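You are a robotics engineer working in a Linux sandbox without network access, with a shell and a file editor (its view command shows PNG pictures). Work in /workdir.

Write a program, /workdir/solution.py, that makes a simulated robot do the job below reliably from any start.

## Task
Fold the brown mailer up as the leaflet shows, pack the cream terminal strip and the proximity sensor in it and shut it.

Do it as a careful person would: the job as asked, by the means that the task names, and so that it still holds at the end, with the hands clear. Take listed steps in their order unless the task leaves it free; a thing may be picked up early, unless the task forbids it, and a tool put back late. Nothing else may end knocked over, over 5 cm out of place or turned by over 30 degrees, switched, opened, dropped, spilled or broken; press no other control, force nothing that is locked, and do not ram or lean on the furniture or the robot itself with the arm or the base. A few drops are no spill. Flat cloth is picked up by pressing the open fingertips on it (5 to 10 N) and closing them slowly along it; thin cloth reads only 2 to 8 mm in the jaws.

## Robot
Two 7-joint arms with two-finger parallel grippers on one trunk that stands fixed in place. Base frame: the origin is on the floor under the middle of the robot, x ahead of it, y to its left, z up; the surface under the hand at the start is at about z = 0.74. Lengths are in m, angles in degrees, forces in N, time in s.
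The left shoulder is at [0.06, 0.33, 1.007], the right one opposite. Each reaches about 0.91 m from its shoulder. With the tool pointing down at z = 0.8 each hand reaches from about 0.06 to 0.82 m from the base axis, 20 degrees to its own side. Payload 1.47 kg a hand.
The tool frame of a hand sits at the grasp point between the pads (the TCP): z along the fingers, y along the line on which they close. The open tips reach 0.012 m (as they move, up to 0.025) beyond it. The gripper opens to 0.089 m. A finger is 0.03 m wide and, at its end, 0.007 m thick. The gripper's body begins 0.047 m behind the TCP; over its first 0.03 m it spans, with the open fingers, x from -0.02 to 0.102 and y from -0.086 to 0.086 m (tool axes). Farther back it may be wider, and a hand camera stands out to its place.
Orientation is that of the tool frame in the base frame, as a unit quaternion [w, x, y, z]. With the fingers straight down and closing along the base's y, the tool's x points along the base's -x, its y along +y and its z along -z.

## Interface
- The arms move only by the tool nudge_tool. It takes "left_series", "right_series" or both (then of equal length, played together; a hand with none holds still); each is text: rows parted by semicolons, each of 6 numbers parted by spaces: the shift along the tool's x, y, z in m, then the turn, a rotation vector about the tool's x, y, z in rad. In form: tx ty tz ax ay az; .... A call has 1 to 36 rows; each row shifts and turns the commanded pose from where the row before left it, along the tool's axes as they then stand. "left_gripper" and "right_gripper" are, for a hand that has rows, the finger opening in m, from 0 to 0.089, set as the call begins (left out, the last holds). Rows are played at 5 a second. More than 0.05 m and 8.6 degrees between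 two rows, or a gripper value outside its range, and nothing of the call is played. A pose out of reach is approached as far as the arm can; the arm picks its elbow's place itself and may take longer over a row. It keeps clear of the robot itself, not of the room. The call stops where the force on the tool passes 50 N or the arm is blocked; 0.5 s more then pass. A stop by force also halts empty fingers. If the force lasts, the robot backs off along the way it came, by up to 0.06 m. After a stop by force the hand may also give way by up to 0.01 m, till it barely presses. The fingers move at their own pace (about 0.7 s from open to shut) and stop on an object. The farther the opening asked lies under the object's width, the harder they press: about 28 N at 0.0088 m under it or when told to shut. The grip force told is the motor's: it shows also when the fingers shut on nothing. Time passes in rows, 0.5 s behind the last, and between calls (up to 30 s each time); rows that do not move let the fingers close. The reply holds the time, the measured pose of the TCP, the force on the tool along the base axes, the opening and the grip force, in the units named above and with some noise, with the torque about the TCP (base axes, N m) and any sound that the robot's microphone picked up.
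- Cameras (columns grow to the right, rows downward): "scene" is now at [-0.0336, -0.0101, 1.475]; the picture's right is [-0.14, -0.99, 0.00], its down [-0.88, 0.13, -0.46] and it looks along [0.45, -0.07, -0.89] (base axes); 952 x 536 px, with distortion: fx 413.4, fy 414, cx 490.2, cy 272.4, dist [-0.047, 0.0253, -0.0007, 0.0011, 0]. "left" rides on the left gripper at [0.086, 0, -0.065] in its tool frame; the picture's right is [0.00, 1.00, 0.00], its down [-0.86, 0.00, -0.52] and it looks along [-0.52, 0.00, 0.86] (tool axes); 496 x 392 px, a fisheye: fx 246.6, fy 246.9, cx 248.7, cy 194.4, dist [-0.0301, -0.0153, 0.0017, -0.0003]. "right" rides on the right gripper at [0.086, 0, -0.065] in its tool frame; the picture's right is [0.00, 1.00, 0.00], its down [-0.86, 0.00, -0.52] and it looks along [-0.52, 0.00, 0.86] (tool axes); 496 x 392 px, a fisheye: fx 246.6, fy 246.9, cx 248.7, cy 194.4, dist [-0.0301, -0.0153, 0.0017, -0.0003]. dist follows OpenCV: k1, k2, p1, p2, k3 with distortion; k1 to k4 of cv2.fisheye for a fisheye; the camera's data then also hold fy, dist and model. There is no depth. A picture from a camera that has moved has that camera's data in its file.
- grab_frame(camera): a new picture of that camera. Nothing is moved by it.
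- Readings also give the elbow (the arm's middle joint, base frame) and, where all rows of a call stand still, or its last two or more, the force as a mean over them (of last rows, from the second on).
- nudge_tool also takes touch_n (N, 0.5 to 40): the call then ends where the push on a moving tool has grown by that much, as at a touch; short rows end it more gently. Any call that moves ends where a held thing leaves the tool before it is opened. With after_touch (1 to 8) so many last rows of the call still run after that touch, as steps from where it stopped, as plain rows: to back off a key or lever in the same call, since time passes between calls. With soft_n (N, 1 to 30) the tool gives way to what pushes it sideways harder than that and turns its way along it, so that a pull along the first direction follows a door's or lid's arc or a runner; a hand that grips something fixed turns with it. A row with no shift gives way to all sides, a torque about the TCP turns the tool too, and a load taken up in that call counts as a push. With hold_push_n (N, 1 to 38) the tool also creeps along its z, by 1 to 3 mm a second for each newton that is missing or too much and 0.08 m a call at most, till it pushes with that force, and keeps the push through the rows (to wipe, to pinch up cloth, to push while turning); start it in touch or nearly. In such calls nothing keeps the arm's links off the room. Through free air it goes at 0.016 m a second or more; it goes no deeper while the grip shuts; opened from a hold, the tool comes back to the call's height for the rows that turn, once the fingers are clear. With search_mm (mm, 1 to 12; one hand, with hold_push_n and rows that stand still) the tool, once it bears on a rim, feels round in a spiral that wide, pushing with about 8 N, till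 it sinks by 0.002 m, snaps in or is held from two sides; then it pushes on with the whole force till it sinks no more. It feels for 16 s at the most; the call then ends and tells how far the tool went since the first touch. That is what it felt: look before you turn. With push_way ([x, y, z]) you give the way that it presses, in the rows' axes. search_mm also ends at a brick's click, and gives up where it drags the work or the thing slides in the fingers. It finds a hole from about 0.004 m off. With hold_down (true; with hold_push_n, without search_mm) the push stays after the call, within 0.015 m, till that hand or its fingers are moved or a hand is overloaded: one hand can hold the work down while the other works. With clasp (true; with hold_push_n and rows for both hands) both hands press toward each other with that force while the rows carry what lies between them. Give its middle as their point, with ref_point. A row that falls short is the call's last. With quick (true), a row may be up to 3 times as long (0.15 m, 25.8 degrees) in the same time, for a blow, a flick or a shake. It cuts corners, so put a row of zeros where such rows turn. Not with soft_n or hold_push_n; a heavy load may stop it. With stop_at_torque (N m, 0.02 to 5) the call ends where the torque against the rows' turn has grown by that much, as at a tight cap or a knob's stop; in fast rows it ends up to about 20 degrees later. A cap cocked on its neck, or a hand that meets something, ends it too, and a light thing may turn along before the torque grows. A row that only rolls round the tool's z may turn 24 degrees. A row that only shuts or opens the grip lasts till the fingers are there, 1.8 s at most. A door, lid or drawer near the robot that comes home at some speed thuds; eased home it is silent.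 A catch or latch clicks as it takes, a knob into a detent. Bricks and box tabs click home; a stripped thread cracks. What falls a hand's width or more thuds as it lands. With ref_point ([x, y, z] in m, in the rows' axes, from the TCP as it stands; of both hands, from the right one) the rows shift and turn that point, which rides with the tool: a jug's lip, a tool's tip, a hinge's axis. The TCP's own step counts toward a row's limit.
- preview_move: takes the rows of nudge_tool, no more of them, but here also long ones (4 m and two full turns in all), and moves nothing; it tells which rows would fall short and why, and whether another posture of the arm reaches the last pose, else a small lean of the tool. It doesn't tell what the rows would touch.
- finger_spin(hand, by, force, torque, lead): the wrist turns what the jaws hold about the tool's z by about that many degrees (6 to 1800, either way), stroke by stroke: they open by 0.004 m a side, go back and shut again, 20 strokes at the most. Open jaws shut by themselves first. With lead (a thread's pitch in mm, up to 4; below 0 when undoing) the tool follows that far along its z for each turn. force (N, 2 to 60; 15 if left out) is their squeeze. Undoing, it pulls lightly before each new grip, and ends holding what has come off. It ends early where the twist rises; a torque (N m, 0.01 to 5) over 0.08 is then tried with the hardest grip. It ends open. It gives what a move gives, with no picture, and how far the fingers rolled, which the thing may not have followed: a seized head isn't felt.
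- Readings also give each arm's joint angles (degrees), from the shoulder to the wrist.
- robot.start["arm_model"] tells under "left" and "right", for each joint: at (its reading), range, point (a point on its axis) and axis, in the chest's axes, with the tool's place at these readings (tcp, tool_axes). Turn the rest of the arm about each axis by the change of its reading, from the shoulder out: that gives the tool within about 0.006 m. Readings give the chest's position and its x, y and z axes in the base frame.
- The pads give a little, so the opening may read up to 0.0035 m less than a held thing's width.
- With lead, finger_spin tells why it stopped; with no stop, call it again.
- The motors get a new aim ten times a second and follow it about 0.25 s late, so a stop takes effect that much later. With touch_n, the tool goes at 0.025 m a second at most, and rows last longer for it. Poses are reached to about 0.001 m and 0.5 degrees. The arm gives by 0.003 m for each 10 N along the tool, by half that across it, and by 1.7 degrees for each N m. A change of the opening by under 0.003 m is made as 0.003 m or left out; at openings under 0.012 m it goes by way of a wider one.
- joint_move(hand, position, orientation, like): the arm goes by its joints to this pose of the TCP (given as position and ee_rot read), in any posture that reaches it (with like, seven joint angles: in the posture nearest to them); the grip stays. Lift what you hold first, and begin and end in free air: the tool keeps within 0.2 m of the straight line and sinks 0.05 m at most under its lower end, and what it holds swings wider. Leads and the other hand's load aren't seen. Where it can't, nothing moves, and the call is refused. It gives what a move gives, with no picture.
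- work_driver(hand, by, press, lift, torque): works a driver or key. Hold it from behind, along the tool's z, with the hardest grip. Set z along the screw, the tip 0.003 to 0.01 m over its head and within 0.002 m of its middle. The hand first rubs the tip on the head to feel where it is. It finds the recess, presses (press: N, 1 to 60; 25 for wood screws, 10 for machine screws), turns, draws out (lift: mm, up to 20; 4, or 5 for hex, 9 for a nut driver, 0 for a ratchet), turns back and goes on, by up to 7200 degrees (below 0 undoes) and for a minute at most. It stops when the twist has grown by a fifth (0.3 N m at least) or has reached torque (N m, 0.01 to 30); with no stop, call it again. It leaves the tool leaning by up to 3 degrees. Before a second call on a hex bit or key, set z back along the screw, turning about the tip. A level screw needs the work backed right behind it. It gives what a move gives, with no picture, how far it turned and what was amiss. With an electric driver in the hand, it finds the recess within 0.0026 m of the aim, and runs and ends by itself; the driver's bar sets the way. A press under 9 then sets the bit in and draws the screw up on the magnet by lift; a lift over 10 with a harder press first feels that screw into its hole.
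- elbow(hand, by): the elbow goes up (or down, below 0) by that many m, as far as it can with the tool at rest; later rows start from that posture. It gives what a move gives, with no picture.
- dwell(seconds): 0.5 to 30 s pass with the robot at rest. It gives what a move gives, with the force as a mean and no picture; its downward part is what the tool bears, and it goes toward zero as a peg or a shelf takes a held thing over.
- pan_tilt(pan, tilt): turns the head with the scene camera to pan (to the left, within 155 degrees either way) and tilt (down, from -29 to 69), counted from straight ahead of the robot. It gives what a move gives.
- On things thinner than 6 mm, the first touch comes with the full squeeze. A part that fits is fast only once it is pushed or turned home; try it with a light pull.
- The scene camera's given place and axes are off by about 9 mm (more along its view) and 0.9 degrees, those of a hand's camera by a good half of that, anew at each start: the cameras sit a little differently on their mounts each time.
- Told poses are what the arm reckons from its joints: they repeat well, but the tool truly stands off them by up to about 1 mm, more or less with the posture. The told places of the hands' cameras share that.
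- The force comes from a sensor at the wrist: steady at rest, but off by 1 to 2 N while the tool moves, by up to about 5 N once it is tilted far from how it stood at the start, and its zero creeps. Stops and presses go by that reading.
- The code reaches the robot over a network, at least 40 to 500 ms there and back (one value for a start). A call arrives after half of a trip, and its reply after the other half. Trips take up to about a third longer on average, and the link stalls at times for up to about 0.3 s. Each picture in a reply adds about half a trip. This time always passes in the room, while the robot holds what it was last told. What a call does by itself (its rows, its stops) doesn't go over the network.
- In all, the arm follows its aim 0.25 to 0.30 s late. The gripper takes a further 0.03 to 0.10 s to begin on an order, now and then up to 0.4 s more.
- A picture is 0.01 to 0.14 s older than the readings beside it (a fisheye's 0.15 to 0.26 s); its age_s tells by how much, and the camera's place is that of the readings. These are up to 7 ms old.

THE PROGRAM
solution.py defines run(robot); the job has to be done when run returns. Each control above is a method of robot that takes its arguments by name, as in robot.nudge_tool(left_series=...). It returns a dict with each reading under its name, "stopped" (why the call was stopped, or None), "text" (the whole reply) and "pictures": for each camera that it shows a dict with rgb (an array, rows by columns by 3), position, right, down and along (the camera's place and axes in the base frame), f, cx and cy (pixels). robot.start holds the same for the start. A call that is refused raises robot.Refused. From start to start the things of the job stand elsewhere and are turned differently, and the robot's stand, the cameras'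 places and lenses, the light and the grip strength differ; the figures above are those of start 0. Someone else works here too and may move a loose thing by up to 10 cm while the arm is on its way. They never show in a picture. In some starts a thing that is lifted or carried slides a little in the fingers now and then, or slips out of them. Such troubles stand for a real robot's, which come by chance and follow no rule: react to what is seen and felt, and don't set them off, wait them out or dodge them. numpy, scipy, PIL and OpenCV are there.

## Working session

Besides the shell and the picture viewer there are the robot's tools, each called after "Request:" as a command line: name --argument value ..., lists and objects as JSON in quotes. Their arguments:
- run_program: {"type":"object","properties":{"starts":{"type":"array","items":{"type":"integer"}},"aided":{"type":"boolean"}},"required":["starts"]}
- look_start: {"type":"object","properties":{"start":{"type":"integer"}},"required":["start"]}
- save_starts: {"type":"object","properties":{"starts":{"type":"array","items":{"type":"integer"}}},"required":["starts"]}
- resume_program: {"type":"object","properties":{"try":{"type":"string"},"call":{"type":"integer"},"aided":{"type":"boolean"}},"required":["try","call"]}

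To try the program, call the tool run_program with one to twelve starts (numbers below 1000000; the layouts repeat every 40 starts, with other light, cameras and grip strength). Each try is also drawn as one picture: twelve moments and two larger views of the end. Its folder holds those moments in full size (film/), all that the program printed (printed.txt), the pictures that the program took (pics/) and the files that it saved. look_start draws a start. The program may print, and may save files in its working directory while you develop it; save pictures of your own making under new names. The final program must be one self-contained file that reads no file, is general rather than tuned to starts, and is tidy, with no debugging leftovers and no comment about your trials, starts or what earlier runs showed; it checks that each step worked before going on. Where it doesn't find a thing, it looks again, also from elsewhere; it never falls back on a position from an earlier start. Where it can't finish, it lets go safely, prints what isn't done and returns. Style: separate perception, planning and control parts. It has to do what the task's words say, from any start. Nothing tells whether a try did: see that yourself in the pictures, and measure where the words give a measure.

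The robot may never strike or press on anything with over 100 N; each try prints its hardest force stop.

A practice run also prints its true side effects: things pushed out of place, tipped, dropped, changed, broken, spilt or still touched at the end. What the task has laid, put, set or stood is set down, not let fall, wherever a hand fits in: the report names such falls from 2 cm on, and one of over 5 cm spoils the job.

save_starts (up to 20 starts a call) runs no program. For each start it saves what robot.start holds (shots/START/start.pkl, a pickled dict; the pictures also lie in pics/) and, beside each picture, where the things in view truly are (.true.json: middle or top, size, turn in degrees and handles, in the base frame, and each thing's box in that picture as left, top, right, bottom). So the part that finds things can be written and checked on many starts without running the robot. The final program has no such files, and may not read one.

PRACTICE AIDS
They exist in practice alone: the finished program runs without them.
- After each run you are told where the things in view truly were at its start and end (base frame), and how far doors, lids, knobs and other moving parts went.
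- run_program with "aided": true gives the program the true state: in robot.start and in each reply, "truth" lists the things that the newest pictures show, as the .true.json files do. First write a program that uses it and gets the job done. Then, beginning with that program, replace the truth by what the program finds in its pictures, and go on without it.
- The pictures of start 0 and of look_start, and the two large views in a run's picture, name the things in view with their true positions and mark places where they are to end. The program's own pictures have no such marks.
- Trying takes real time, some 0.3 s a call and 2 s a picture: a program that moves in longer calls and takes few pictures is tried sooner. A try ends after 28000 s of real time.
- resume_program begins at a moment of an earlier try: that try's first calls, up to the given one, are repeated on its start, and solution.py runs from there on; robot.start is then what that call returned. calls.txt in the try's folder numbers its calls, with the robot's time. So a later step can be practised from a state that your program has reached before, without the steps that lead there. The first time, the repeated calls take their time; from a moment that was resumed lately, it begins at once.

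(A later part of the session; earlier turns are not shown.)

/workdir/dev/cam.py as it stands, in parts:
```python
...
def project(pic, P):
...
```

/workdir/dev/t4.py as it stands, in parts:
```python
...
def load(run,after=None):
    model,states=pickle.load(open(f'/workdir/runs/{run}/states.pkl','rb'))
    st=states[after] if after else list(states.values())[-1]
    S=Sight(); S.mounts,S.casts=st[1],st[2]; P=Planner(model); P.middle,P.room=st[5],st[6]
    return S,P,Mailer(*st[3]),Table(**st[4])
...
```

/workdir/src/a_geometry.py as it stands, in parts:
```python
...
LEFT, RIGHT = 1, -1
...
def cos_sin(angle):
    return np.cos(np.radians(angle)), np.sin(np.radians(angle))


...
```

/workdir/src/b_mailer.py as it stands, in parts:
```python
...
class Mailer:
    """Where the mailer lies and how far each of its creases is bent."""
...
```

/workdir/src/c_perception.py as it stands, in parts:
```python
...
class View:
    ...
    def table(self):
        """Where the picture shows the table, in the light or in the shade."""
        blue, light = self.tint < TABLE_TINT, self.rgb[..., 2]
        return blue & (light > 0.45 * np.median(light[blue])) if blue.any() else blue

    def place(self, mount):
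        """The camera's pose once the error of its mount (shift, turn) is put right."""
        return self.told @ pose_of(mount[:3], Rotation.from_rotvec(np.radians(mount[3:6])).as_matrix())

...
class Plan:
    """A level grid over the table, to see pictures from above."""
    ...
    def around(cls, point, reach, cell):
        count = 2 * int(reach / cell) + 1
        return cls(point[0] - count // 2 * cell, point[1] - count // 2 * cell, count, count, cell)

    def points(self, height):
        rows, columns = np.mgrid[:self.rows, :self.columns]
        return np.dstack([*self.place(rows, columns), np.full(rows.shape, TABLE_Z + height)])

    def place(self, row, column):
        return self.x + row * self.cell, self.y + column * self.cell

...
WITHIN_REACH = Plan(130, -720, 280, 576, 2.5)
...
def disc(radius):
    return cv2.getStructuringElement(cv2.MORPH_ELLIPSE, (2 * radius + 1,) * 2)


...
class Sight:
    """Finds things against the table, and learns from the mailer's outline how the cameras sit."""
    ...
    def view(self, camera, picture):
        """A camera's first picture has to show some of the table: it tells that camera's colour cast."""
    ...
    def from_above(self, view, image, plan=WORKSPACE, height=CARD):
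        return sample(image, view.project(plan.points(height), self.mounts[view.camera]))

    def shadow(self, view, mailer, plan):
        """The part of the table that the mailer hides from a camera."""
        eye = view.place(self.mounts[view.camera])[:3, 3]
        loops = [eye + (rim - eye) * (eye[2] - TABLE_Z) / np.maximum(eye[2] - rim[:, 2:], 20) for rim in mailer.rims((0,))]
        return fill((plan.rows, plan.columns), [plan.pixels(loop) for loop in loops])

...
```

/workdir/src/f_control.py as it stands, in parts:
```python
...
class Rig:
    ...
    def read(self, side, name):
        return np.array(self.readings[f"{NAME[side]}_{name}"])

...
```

```bash
cd /workdir; sed -n '/== fold_flaps/,$p' runs/047_start25/log.txt | dev/c 170 | grep -v "swing\|PLAN\|go_home\|set_out"; cat dev/geo.py | head -40
```

```text
== fold_flaps ()
299 FIND 451.1 16.2 -0.1 moved 0.1 err(0.1 0.2 -0.1) ag 1.00 cpu 0.3 lid=2 T(451 16 z0 y0.0 t0)
302 666s approach l p[ 53.6 129.7 218.2] o43.9 f[ 0.4 -0.2 -0.1] T(451 16 z0 y0.0 t0) 
303 FIND 451.1 16.2 -0.1 moved 0.1 err(0.1 0.2 -0.1) ag 1.00 cpu 0.3 lid=2 T(451 16 z0 y0.0 t0)
304 668s approach/approach l p[ 53.4 50. 217.7] o43.9 f[ 0.4 -0.8 -0.2] T(451 16 z0 y0.0 t0) 
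305 670s pinch l p[ 53.5 49. 217.7] o2.7 f[ 0.7 -0.5 -0.2] T(450 16 z0 y0.0 t0) 
306 671s pinch/set l p[ 56.5 49.2 217.8] o2.7 f[ 0.1 -0.5 0. ] T(450 16 z1 y0.0 t0) lid=0 
307 FIND 451.1 16.0 0.1 moved 0.5 err(1.1 0.0 0.1) ag 1.00 cpu 0.3 lid=0 T(450 16 z1 y0.0 t0)
311 678s fold_wing r p[ 107.9 -160. 133.2] o56.1 f[0.2 0.3 0.1] T(451 16 z1 y0.0 t0) 
312 686s fold_wing/bend r p[ 52.3 -56.8 123.1] o56.1 f[-0.4 -1.1 -0.5] T(450 17 z0 y0.0 t0) rw=131 
313 687s fold_wing r p[ 48.9 -47.9 122.7] o36.0 f[-0.7 -0.7 -0.2] T(452 16 z0 y1.0 t0) rw=144 
314 688s fold_wing r p[ 50.9 -48.1 123. ] o24.5 f[-1.4 0.3 0.1] T(452 16 z0 y1.0 t0) rw=152 
315 690s fold_wing r p[ 52.4 -48. 123.1] o13.6 f[0.1 0.7 0.1] T(452 16 z0 y1.0 t0) rw=163 
316 696s fold_flaps/bend l p[ 18.9 49.2 151.9] o3.1 f[-1.9 0.3 -0.4] T(455 17 z1 y0.0 t0) lw=-5 tuck=120 strip(456 39 z11 y0 t0) 
317 709s fold_flaps l dwel p[ 18.7 49.4 151.7] o3.1 f[-1.1 0.3 -0.3] T(455 17 z1 y0.0 t0) 
318 712s fold_flaps/ease l p[ 13.8 49.5 187.4] o3.1 f[ 0.2 -0.7 -0.6] T(453 17 z1 y0.0 t0) lw=-1 tuck=73 
319 713s let_go l p[ 13.9 49.3 187.4] o29.9 f[ 0.4 -0.7 -0.6] T(453 17 z0 y0.0 t0) tuck=71 
320 715s let_go/leave l p[ 14.9 139.6 186.1] o29.9 f[-0.2 -0.6 -0.4] T(453 17 z1 y0.0 t0) 
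324 723s fold_wing l p[109.7 161.3 132.5] o56.1 f[-0.2 -0.6 0. ] T(453 18 z0 y-1.0 t0) 
325 731s fold_wing/bend l p[ 55.2 63.3 122.8] o57.1 f[-1.8 10.7 2.3] T(435 -8 z0 y18.0 t0) lw=11 rw=172 strip(424 8 z11 y19 t0) sensor(438 -34 z15 y1
326 733s fold_wing l p[ 53.9 57.4 122.4] o36.4 f[ 0.4 13.7 2.3] T(438 -12 z0 y15.0 t0) strip(428 4 z11 y16 t0) sensor(440 -39 z15 y13 t0) 
327 734s fold_wing l p[ 55.5 55.4 122.4] o23.5 f[0.7 9.6 0.1] T(440 -13 z1 y12.0 t0) lid=-2 lw=14 
328 735s fold_wing l p[ 55.4 53.1 122.5] o15.3 f[ 0.8 7. -0.1] T(442 -14 z0 y10.0 t0) lw=16 strip(432 4 z11 y11 t0) 
329 737s let_go r p[ 51.4 -48.2 122.5] o24.1 f[ 0.1 0.4 -0.3] T(445 -22 z0 y12.0 t0) lid=-1 lw=11 rw=164 strip(435 -5 z11 y12 t0) sensor(441 -
330 739s let_go/leave r p[ 55.5 -160.3 145.7] o24.1 f[ 0.2 0.3 -0.1] T(456 -76 z0 y3.0 t0) rw=126 strip(449 -54 z11 y1 t0) sensor(442 -93 z15 y-15
334 748s approach r p[-32.7 -86.9 130.6] o0.0 f[-0.7 -1.3 3.2] T(460 -66 z0 y-19.0 t0) lid=5 tuck=109 strip(459 -41 z11 y-20 t0) sensor(435 -81 
335 FIND 460.7 -66.6 -18.5 moved 120.4 err(0.7 -0.6 0.5) ag 0.95 cpu 0.8 lid=6 T(460 -66 z0 y-19.0 t0)
337 FIND 460.8 -66.4 -18.4 moved 0.5 err(0.8 -0.4 0.6) ag 0.95 cpu 0.3 lid=3 T(460 -66 z0 y-19.0 t0)
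340 756s approach r p[-32.6 -87.8 129.9] o0.0 f[ 0.3 0.2 -0.1] T(460 -66 z0 y-19.0 t0) 
341 FIND 460.8 -66.5 -18.5 moved 0.3 err(0.8 -0.5 0.5) ag 0.95 cpu 0.3 lid=3 T(460 -66 z0 y-19.0 t0)
342 758s approach/approach r p[-32.2 -87.4 82. ] o0.0 f[ 0.1 0.3 -0.1] T(460 -66 z0 y-19.0 t0) 
343 760s hold_down/touch r p[-31.7 -86.9 69.3] o0.0 f[0.2 0.1 0.6] T(460 -66 z0 y-18.0 t0) STOP r 8
344 762s hold_down r p[-31.4 -86.4 68.3] o0.0 f[-2.5 -0.2 10.9] T(460 -66 z0 y-18.0 t0) 
345 FIND 461.2 -66.0 -18.4 moved 1.0 err(1.2 0.0 -0.4) ag 0.95 cpu 0.3 lid=3 T(460 -66 z0 y-18.0 t0)
346 763s let_go l p[ 0.3 137.7 123.5] o24.5 f[ 0.1 -0.5 -0.5] T(460 -66 z0 y-18.0 t0) 
347 766s let_go/leave l p[-33.4 244.3 145.5] o24.5 f[ 0.5 -0.8 -0.7] T(460 -66 z0 y-18.0 t0) 
== done fold_flaps call 348 T(461 -66 z0 y-18.0 t0) F=90 B=90 lfe=90 rfe=90 lbe=90 rbe=90 lo=90 ro=90 lt=85 rt=88 li=94 ri=92 lw=11 rw=103 tuck=71
== shut ()
349 FIND 461.7 -65.9 -18.3 moved 0.6 err(0.7 0.1 -0.3) ag 0.95 cpu 0.3 lid=3 T(461 -66 z0 y-18.0 t0)
352 780s shut/approach l p[ 46.1 26.5 197.8] o50.3 f[ 0.1 -0.3 -0.2] T(461 -66 z0 y-18.0 t0) 
353 784s shut/bend l p[ 37.5 25.8 149.7] o50.7 f[-0.4 -0.7 2.1] T(461 -66 z0 y-18.0 t0) tuck=109 
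354 790s shut/lower l p[-27.1 26.4 82.5] o47.9 f[-0.4 -0.8 2.3] T(461 -66 z0 y-18.0 t0) lt=95 li=85 lid=61 lw=-6 tuck=115 
355 790s shut r p[-33.1 -88.3 78.1] o0.0 f[ 0.1 0.3 -0.3] T(461 -66 z0 y-18.0 t0) 
356 793s shut/approach r p[-18.8 -50.8 117.7] o0.0 f[-0.3 0.4 0. ] T(462 -67 z0 y-18.0 t0) tuck=113 
357 796s shut/take over r p[-32.5 -51.1 90.6] o0.0 f[2.6 1. 3.6] T(463 -68 z1 y-19.0 t0) lid=74 lw=-15 tuck=111 strip(462 -42 z11 y-21 t0) 
358 797s let_go l p[-27.6 25.1 84.2] o61.2 f[ 0.1 -2.8 1.3] T(460 -66 z0 y-18.0 t0) tuck=108 strip(459 -41 z11 y-19 t0) 
359 799s let_go/leave l p[-75.3 45.2 156.5] o61.5 f[-0. -0.6 -0.6] T(458 -65 z0 y-18.0 t0) tuck=100 strip(457 -38 z11 y-19 t0) 
361 805s shut/press r p[-37. -51.7 76.8] o0.0 f[ 0.2 -0.2 3.1] T(457 -65 z0 y-18.0 t0) lid=83 tuck=96 sensor(432 -80 z21 y-38 t17) STOP stopped 
362 817s shut r dwel p[-36.6 -51.5 76.8] o0.0 f[-0.5 -0.1 3.9] T(457 -65 z0 y-18.0 t0) 
363 819s let_go/leave r p[-38. -49.8 116.7] o0.0 f[ 0.5 0.1 -0.3] T(457 -65 z1 y-18.0 t0) lid=79 lw=-19 tuck=98 sensor(436 -83 z15 y-39 t0) 
366 822s look r dwel p[ 47.8 -239. 298.3] o0.0 f[ 0.3 0.3 -0.3] T(457 -65 z1 y-18.0 t0) 
367 FIND 455.1 -63.8 -18.1 moved 7.3 err(-1.9 1.2 -0.1) ag 0.94 cpu 0.4 lid=83 T(457 -65 z1 y-18.0 t0)
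== done shut call 367 T(457 -65 z1 y-18.0 t0) F=89 B=91 lfe=90 rfe=90 lbe=90 rbe=90 lo=90 ro=90 lt=95 rt=88 li=84 ri=92 lid=79 lw=-19 rw=103 tuck=98
import numpy as np, cv2
exec(open('/workdir/dev/lib0.py').read().split('class Kin')[0])
def _side(s):
    n = 'l' if s > 0 else 'r'
    m = lambda P: [(x, s * y) for x, y in P]
    return {
     n + 'fe': ('F', (0, s * 90), (s, 0), m([(-59.5, 90), (-59.5, 140), (-99, 140), (-113, 117), (-116, 90)])),
     n + 'be': ('B', (0, s * 90), (s, 0), m([(59.5, 90), (59.5, 140), (99, 140), (113, 117), (116, 90)])),
     n + 'o': ('base', (0, s * 93.3), (s, 0), m([(-56, 93.3), (56, 93.3), (56, 156.3), (-56, 156.3)])),
     n + 't': (n + 'o', (0, s * 156.3), (s, 0), m([(-54, 156.3), (54, 156.3), (54, 163.2), (-54, 163.2)])),
     n + 'i': (n + 't', (0, s * 163.2), (s, 0), m([(-52, 163.2), (52, 163.2), (49, 223), (-49, 223)])),
     n + 'w': ('lid', (0, s * 82), (s, 0), m([(123, 82), (220, 82), (202, 134), (158, 134)]))}
PAN = {'base': (None, None, None, [(-56.5, -93.3), (56.5, -93.3), (56.5, 93.3), (-56.5, 93.3)]),
       'F': ('base', (-56.5, 0), (0, 1), [(-56.5, -90), (-117.3, -90), (-117.3, 90), (-56.5, 90)]),
       'B': ('base', (56.5, 0), (0, -1), [(56.5, -90), (119.3, -90), (119.3, 90), (56.5, 90)]),
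       'lid': ('B', (119.3, 0), (0, -1), [(119.3, -82), (229, -82), (229, 82), (119.3, 82)]),
       'tuck': ('lid', (229, 0), (0, -1), [(229, -78), (275, -78), (286, -66), (286, 66), (275, 78), (229, 78)]),
       **_side(1), **_side(-1)}
def poses(A, base=None):
    T = {'base': base or (np.eye(3), np.zeros(3))}
    for k, (par, pv, ax, _) in PAN.items():
        if par:
            R, t = T[par]; Q = turn((*ax, 0), A.get(k, 0)); c = np.array([*pv, 1.5])
            T[k] = R @ Q, t + R @ (c - Q @ c)
    return T
def _box(x, y, z, st=3.):
    g = [np.linspace(a, b, int(abs(b - a) / st) + 2) for a, b in (x, y, z)]
    G = np.stack(np.meshgrid(*g, indexing='ij'), -1); m = np.ones(G.shape[:3], bool); m[1:-1, 1:-1, 1:-1] = False
    return G[m]
def _prism(poly, ax, w, st=3.):
    out = []
    for a, b in zip(poly, poly[1:] + poly[:1]):
        a, b = np.array(a, float), np.array(b, float)
        for u in np.linspace(0, 1, int(np.linalg.norm(b - a) / st) + 2):
            p = a + u * (b - a)
            for v in np.linspace(-w, w, int(2 * w / st) + 2): out.append((p[0], v, p[1]) if ax == 'y' else (v, p[0], p[1]))
    return np.array(out)
def _cyl(r, z0, z1):
    return np.array([(r * np.cos(a), r * np.sin(a), z) for a in np.linspace(0, 6.28, 48) for z in np.arange(z0, z1, 5.)])
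def tipl(o): return 24.5 + (np.sqrt(55**2 - (o / 2 - 9)**2) - np.sqrt(55**2 - 81))
```

```bash
cd /workdir; for r in runs/045_* runs/046_*; do echo $r; tail -1 $r/printed.txt | cut -c1-200; grep "== done" $r/log.txt | tail -1 | cut -c1-220; done; sed -n '/== fold_flaps/,/done fold_flaps/p' runs/046_start13/log.txt | dev/c 170 | grep -v "swing\|PLAN\|go_home\|set_out" | head -30; sed -n 40,70p dev/geo.py
```

```text
runs/045_start13
Stopped: the left hand was held up: the pose is out of reach. Not done: fold the front wall up; fold the back wall up; fold the ears and the side walls in; pack the parts; fold the wings and the tuck;
== done survey call 34 T(374 -197 z0 y13.0 t0)
runs/045_start16
Stopped: the right hand was held up: the pose is out of reach. Not done: pack the parts; fold the wings and the tuck; shut the lid.
== done fold_sides call 225 T(489 -2 z0 y-3.0 t0) F=89 B=89 lfe=90 rfe=90 lbe=90 rbe=90 lo=90 ro=90 lt=86 rt=87 li=93 ri=93
runs/045_start30
The mailer is folded, packed and shut.
== done shut call 331 T(459 -78 z0 y-2.0 t0) F=89 B=91 lfe=90 rfe=90 lbe=90 rbe=90 lo=90 ro=90 lt=86 rt=87 li=93 ri=92 lid=88 lw=103 rw=103 tuck=91
runs/045_start6
Stopped: the right hand cannot set out: no posture suits its way. Not done: fold the wings and the tuck; shut the lid.
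== done pack call 271 T(429 13 z0 y7.0 t0) F=90 B=89 lfe=90 rfe=90 lbe=90 rbe=90 lo=90 ro=90 lt=90 rt=92 li=90 ri=87
runs/045_start8
Stopped: the left hand cannot set out: no posture suits its way. Not done: fold the ears and the side walls in; pack the parts; fold the wings and the tuck; shut the lid.
== done raise_back_wall call 128 T(433 -74 z1 y-1.0 t0) F=84 B=79
runs/046_start13
{'stopped': None, 'text': 'every row is in reach', 'every row is in reach': ''} 0.24298763275146484
def tipl(o): return 24.5 + (np.sqrt(55**2 - (o / 2 - 9)**2) - np.sqrt(55**2 - 81))
_G = {}
def gripper(o):
    if o in _G: return _G[o]
    L = tipl(o); h = o / 2; u = o / 89.
    f = _prism([(h, L), (h + 4, L), (h + 7, L - 4), (h + 7, L - 10), (h + 12.5, L - 10), (h + 12.5, L - 40), (h, L - 40)], 'x', 15, 2.)
    el = (50 + 36 * np.sin(u * 1.5), -36 - 28 * u ** 1.5)
    k = _prism([(h + 2, L - 40), (h + 13, L - 40), (h + 24, L - 54 + 4 * u), el, (el[0], el[1] - 11), (45, -47 - 30 * u), (8 + 25 * u, -47)], 'x', 14)
    mir = np.array([1, -1, 1])
    _G[o] = {'f+': f, 'f-': f * mir, 'link': np.vstack([k, k * mir]),
        'body': np.vstack([_box((-25, 25), (-50, 50), (-47, -80), 4), _box((-33, 33), (-50, 50), (-80, -150), 5)]),
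        'block': _box((-57, -32), (-19, 19), (-118, -77)),
        'cam': np.vstack([_prism([(70, -73), (88, -63), (95, -63), (109, -85), (89, -96)], 'y', 20), _prism([(35, -123), (80, -94), (74, -85), (35, -110)], 'y', 15)]),
        'wrist': np.vstack([_cyl(40, -192, -150), _cyl(46, -290, -192)])}
    return _G[o]
def pdist(P, poly):
    poly = np.array(poly, float); q = P[:, :2]; d = np.full(len(P), 1e9); ins = np.ones(len(P), bool)
    e = np.roll(poly, -1, 0) - poly; sg = np.sign((poly[:, 0] * e[:, 1] - poly[:, 1] * e[:, 0]).sum())
    for a, v in zip(poly, e):
        w = q - a; t = np.clip(w @ v / (v @ v), 0, 1); d = np.minimum(d, np.linalg.norm(w - t[:, None] * v, axis=1))
        ins &= sg * (v[0] * w[:, 1] - v[1] * w[:, 0]) >= 0
    dz = abs(P[:, 2] - 1.5) - 1.5
    return np.where(ins, dz, np.hypot(d, np.maximum(dz, 0)))
def world(tcp, R, o): return {k: v @ R.T + tcp for k, v in gripper(o).items()}
def clear(tcp, R, o, A, n=4, base=None, other=None):
    T = poses(A, base); out = []
    for k, P in world(tcp, R, o).items():
        out.append((P[:, 2].min(), k, 'table', P[P[:, 2].argmin()]))
        for name, (Q, t) in T.items():
            d = pdist((P - t) @ Q, PAN[name][3]); i = d.argmin(); out.append((d[i], k, name, P[i]))
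        if other is not None:grep: runs/046_start13/log.txt: No such file or directory
sed: can't read runs/046_start13/log.txt: No such file or directory
```

```bash
cd /workdir; cat > dev/p3.py <<'E'
exec(open('/workdir/dev/t4.py').read())
data=pickle.load(open('/tmp/parts.pkl','rb'))
def greyness(t): return np.exp(-((t-0.12)/0.05)**2)
def bar_scores(image,plan,L,W,yaw):
    half=int(round((L/2+14)/plan.cell)); x,y=np.mgrid[-half:half+1,-half:half+1]*plan.cell
    c,s=cos_sin(yaw); along,across=abs(c*x+s*y),abs(c*y-s*x)
    template=cv2.GaussianBlur(((along<L/2)&(across<W/2)).astype(np.float32),(0,0),1.5/plan.cell)
    near=((along<L/2+8)&(across<W/2+14)).astype(np.float32)
    template=(template-template[near>0].mean())*near
    sums,squares,products=(cv2.filter2D(v,-1,k) for v,k in ((image,near),(image**2,near),(image,template)))
    return 2*products/(squares-sums**2/near.sum()+(template**2).sum())
out={}
for d in data:
    S=Sight(); S.mounts=d['mounts']; S.view(d['cam'],d['first']); v=S.view(d['cam'],d['pic']); m=Mailer(*d['mailer'])
    if d['cam']=='scene': plan=WITHIN_REACH
    else:
        pose,o=d['hands'][LEFT if d['cam']=='left' else RIGHT]
        if o<35 or pose[2,3]<830: continue
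        plan=Plan.around(pose[:,3],200,1.5)
    for name,key,L,W,H in (('strip','cream terminal strip',88,32,16),('sensor','proximity sensor',47,19,24)):
        g=greyness(v.tint).astype(np.float32)
        if d['cam']!='scene': g[225:]=0
        g*= (v.rgb.sum(axis=2)>45)
        G=S.from_above(v,g,plan,H/2)
        sc=np.array([bar_scores(G,plan,L,W,a) for a in range(0,180,10)]); best=sc.max(0)
        t=d['truth'][key]; c=1000*np.array(t['centre'][:2])
        if name=='sensor': c-=4.5*np.array(cos_sin(t['yaw']))
        near=np.linalg.norm(plan.points(0)[...,:2]-c,axis=2)<35
        r,cc=np.unravel_index((best*~near).argmax(),best.shape); fp=(best*~near).max()
        r2,c2=np.unravel_index((best*near).argmax(),best.shape); tp=(best*near).max()
        inbox=np.linalg.norm(c-(m.x,m.y))<90
        px=v.project(1000*np.array(t['centre']),S.mounts[d['cam']])
        vis=near.any() and 25<px[1]<(225 if d['cam']!='scene' else 530) and t['centre'][2]<.76
        ot=1000*np.array(d['truth']['proximity sensor' if name=='strip' else 'cream terminal strip']['centre'][:2])
        out.setdefault((name,d['cam']=='scene'),[]).append((d['run'],d['n'],vis,inbox,tp,fp,np.linalg.norm(np.array(plan.place(r2,c2))-c),plan.place(r,cc),np.linalg.norm(plan.place(r,cc)-ot)<60))
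for k,v in out.items():
    print(k)
    for box in (0,1):
        L=sorted([(round(float(o[4]),2),o[0][-7:],o[1],round(o[6])) for o in v if o[2] and o[3]==box]); print('  tp box',box,len(L),L[:6],'max err',max([l[3] for l in L],default=0),'median',L[len(L)//2][0] if L else '')
    for other in (0,1):
        L=sorted([(round(float(o[5]),2),o[0][-7:],o[1],tuple(np.round(o[7]).astype(int).tolist())) for o in v if o[8]==other],reverse=True); print('  fp other',other,L[:5])
E
python3 dev/p3.py
```

```text
('strip', True)
  tp box 0 50 [(0.67, 'shot0', 0, 16), (0.72, 'shot25', 0, 8), (0.72, 'shot6', 0, 33), (0.77, 'start25', 228, 2), (0.77, 'start25', 229, 1), (0.8, '_start6', 240, 3)] max err 35 median 0.85
  tp box 1 20 [(0.63, 'start25', 299, 17), (0.64, 'start25', 265, 17), (0.64, 'start25', 283, 17), (0.65, '_start6', 295, 24), (0.65, 'start25', 264, 17), (0.66, '_start6', 275, 24)] max err 25 median 0.72
  fp other 0 [(0.89, 'shot4', 0, (638, 380)), (0.88, 'shot38', 0, (425, 250)), (0.85, 'shot35', 0, (792, -720)), (0.85, 'shot22', 0, (460, 355)), (0.83, 'shot17', 0, (828, -152))]
  fp other 1 [(0.64, 'start16', 248, (625, -268)), (0.64, 'start16', 230, (625, -268)), (0.64, 'start16', 229, (625, -268))]
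('sensor', True)
  tp box 0 69 [(0.63, 'shot20', 0, 12), (0.66, 'shot17', 0, 24), (0.68, 'shot39', 0, 34), (0.79, 'shot31', 0, 19), (0.82, '_start6', 295, 7), (0.82, 'shot0', 0, 13)] max err 34 median 0.86
  tp box 1 3 [(0.77, 'start25', 299, 4), (0.81, 'start13', 305, 5), (0.82, 'start20', 319, 6)] max err 6 median 0.81
  fp other 0 [(0.86, 'shot39', 0, (480, -412)), (0.84, 'start25', 229, (828, 718)), (0.84, 'start25', 228, (828, 718)), (0.84, 'shot11', 0, (828, -368)), (0.83, 'shot38', 0, (828, 168))]
  fp other 1 []
('strip', False)
  tp box 0 5 [(0.81, 'start25', 236, 4), (0.82, 'start20', 241, 7), (0.84, 'start16', 236, 4), (0.86, 'start13', 242, 6), (0.89, '_start6', 246, 4)] max err 7 median 0.84
  tp box 1 9 [(0.47, 'start20', 264, 22), (0.57, 'start13', 265, 17), (0.58, 'start25', 294, 3), (0.63, '_start6', 313, 15), (0.67, 'start25', 259, 15), (0.71, 'start20', 314, 16)] max err 22 median 0.67
  fp other 0 [(0.88, 'start25', 236, (280, 326)), (0.79, 'start16', 236, (426, 411)), (0.7, '_start6', 304, (654, -324)), (0.68, 'start25', 297, (473, 101)), (0.68, 'start13', 268, (496, 13))]
  fp other 1 [(0.47, '_start6', 280, (375, -376))]
('sensor', False)
  tp box 0 5 [(0.82, 'start25', 271, 4), (0.84, '_start6', 280, 4), (0.84, 'start20', 276, 4), (0.85, 'start13', 277, 4), (0.88, 'start20', 291, 3)] max err 4 median 0.84
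  tp box 1 3 [(0.68, 'start20', 314, 8), (0.7, 'start25', 294, 6), (0.8, 'start13', 300, 8)] max err 8 median 0.7
  fp other 0 [(0.83, 'start16', 262, (433, -201)), (0.82, 'start13', 242, (162, 85)), (0.8, 'start25', 297, (455, 101)), (0.8, 'start13', 300, (472, 13)), (0.8, 'start13', 268, (476, 10))]
  fp other 1 [(0.82, '_start6', 313, (389, 40)), (0.61, 'start16', 236, (645, 376))]
```

```bash
cd /workdir; python3 - <<'E'
s=open('dev/p3.py').read()
s=s.replace("        sc=np.array(","""        tab=S.from_above(v,v.table().astype(np.float32),plan,H/2)>.5
        R=lambda r:disc(int(round(r/plan.cell)))
        sh=cv2.dilate(S.shadow(v,m,plan),R(8))
        large=cv2.morphologyEx((~tab).astype(np.uint8),cv2.MORPH_OPEN,R(28))
        warm=S.from_above(v,(v.tint>.2).astype(np.float32),plan,H/2)
        bl=lambda a:cv2.GaussianBlur(a.astype(np.float32),(0,0),25/plan.cell)
        pale=(large>0)&(bl(warm*large)<.6*bl(large))
        G=G*(cv2.dilate(pale.astype(np.uint8),R(12))==0)*(sh==0)
        if (d['run'],d['n']) in (('047_start6',295),('shot17',0),('047_start25',229)) and name=='sensor': dbg.append(np.uint8(255*G)[::-1,::-1])
        sc=np.array(""").replace("out={}","out={}; dbg=[]")+"\ncv2.imwrite('/tmp/v.png',np.hstack(dbg))"
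s=s.replace("<35","<(60 if d['n']==0 else 35)").replace("for box in (0,1)","for box in (0,)")
open('dev/p4.py','w').write(s)
E
python3 dev/p4.py
```

```text
('strip', True)
  tp box 0 50 [(0.67, 'shot0', 0, 16), (0.72, 'shot25', 0, 8), (0.72, 'shot6', 0, 33), (0.77, 'start25', 228, 2), (0.77, 'start25', 229, 1), (0.8, '_start6', 240, 3)] max err 53 median 0.87
  fp other 0 [(0.89, 'shot4', 0, (505, -720)), (0.86, 'shot0', 0, (538, 718)), (0.85, 'shot35', 0, (792, -720)), (0.82, 'shot37', 0, (828, -352)), (0.81, 'shot24', 0, (828, -330))]
  fp other 1 [(0.61, 'shot26', 0, (442, -355)), (0.59, 'shot31', 0, (640, -342)), (0.59, 'shot21', 0, (410, -450)), (0.57, 'shot9', 0, (360, -470)), (0.56, 'shot8', 0, (395, -415))]
('sensor', True)
  tp box 0 69 [(0.54, '_start6', 295, 20), (0.54, '_start6', 296, 18), (0.69, 'shot13', 0, 22), (0.74, 'shot20', 0, 12), (0.79, 'shot31', 0, 19), (0.8, 'shot17', 0, 44)] max err 44 median 0.86
  fp other 0 [(0.85, 'shot1', 0, (685, 300)), (0.84, 'start25', 229, (828, 718)), (0.84, 'start25', 228, (828, 718)), (0.84, 'shot38', 0, (782, -242)), (0.84, 'shot11', 0, (828, -368))]
  fp other 1 [(0.57, 'shot5', 0, (380, 245))]
('strip', False)
  tp box 0 5 [(0.81, 'start25', 236, 4), (0.82, 'start20', 241, 7), (0.84, 'start16', 236, 4), (0.86, 'start13', 242, 6), (0.89, '_start6', 246, 4)] max err 7 median 0.84
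  fp other 0 [(0.88, 'start25', 236, (280, 372)), (0.8, 'start16', 236, (426, 424)), (0.7, '_start6', 304, (654, -324)), (0.66, '_start6', 301, (670, -222)), (0.65, '_start6', 246, (482, 398))]
  fp other 1 [(0.47, '_start6', 280, (375, -376)), (0.46, 'start25', 271, (457, -333)), (0.46, 'start20', 276, (336, -456))]
('sensor', False)
  tp box 0 5 [(0.82, 'start25', 271, 4), (0.84, '_start6', 280, 4), (0.84, 'start20', 276, 4), (0.85, 'start13', 277, 4), (0.88, 'start20', 291, 3)] max err 4 median 0.84
  fp other 0 [(0.77, '_start6', 304, (654, -298)), (0.77, '_start6', 301, (670, -184)), (0.73, 'start20', 241, (479, 336)), (0.72, 'start25', 236, (602, 390)), (0.7, 'start20', 317, (730, -115))]
  fp other 1 [(0.62, 'start13', 242, (357, 148)), (0.61, 'start16', 236, (645, 376))]
```

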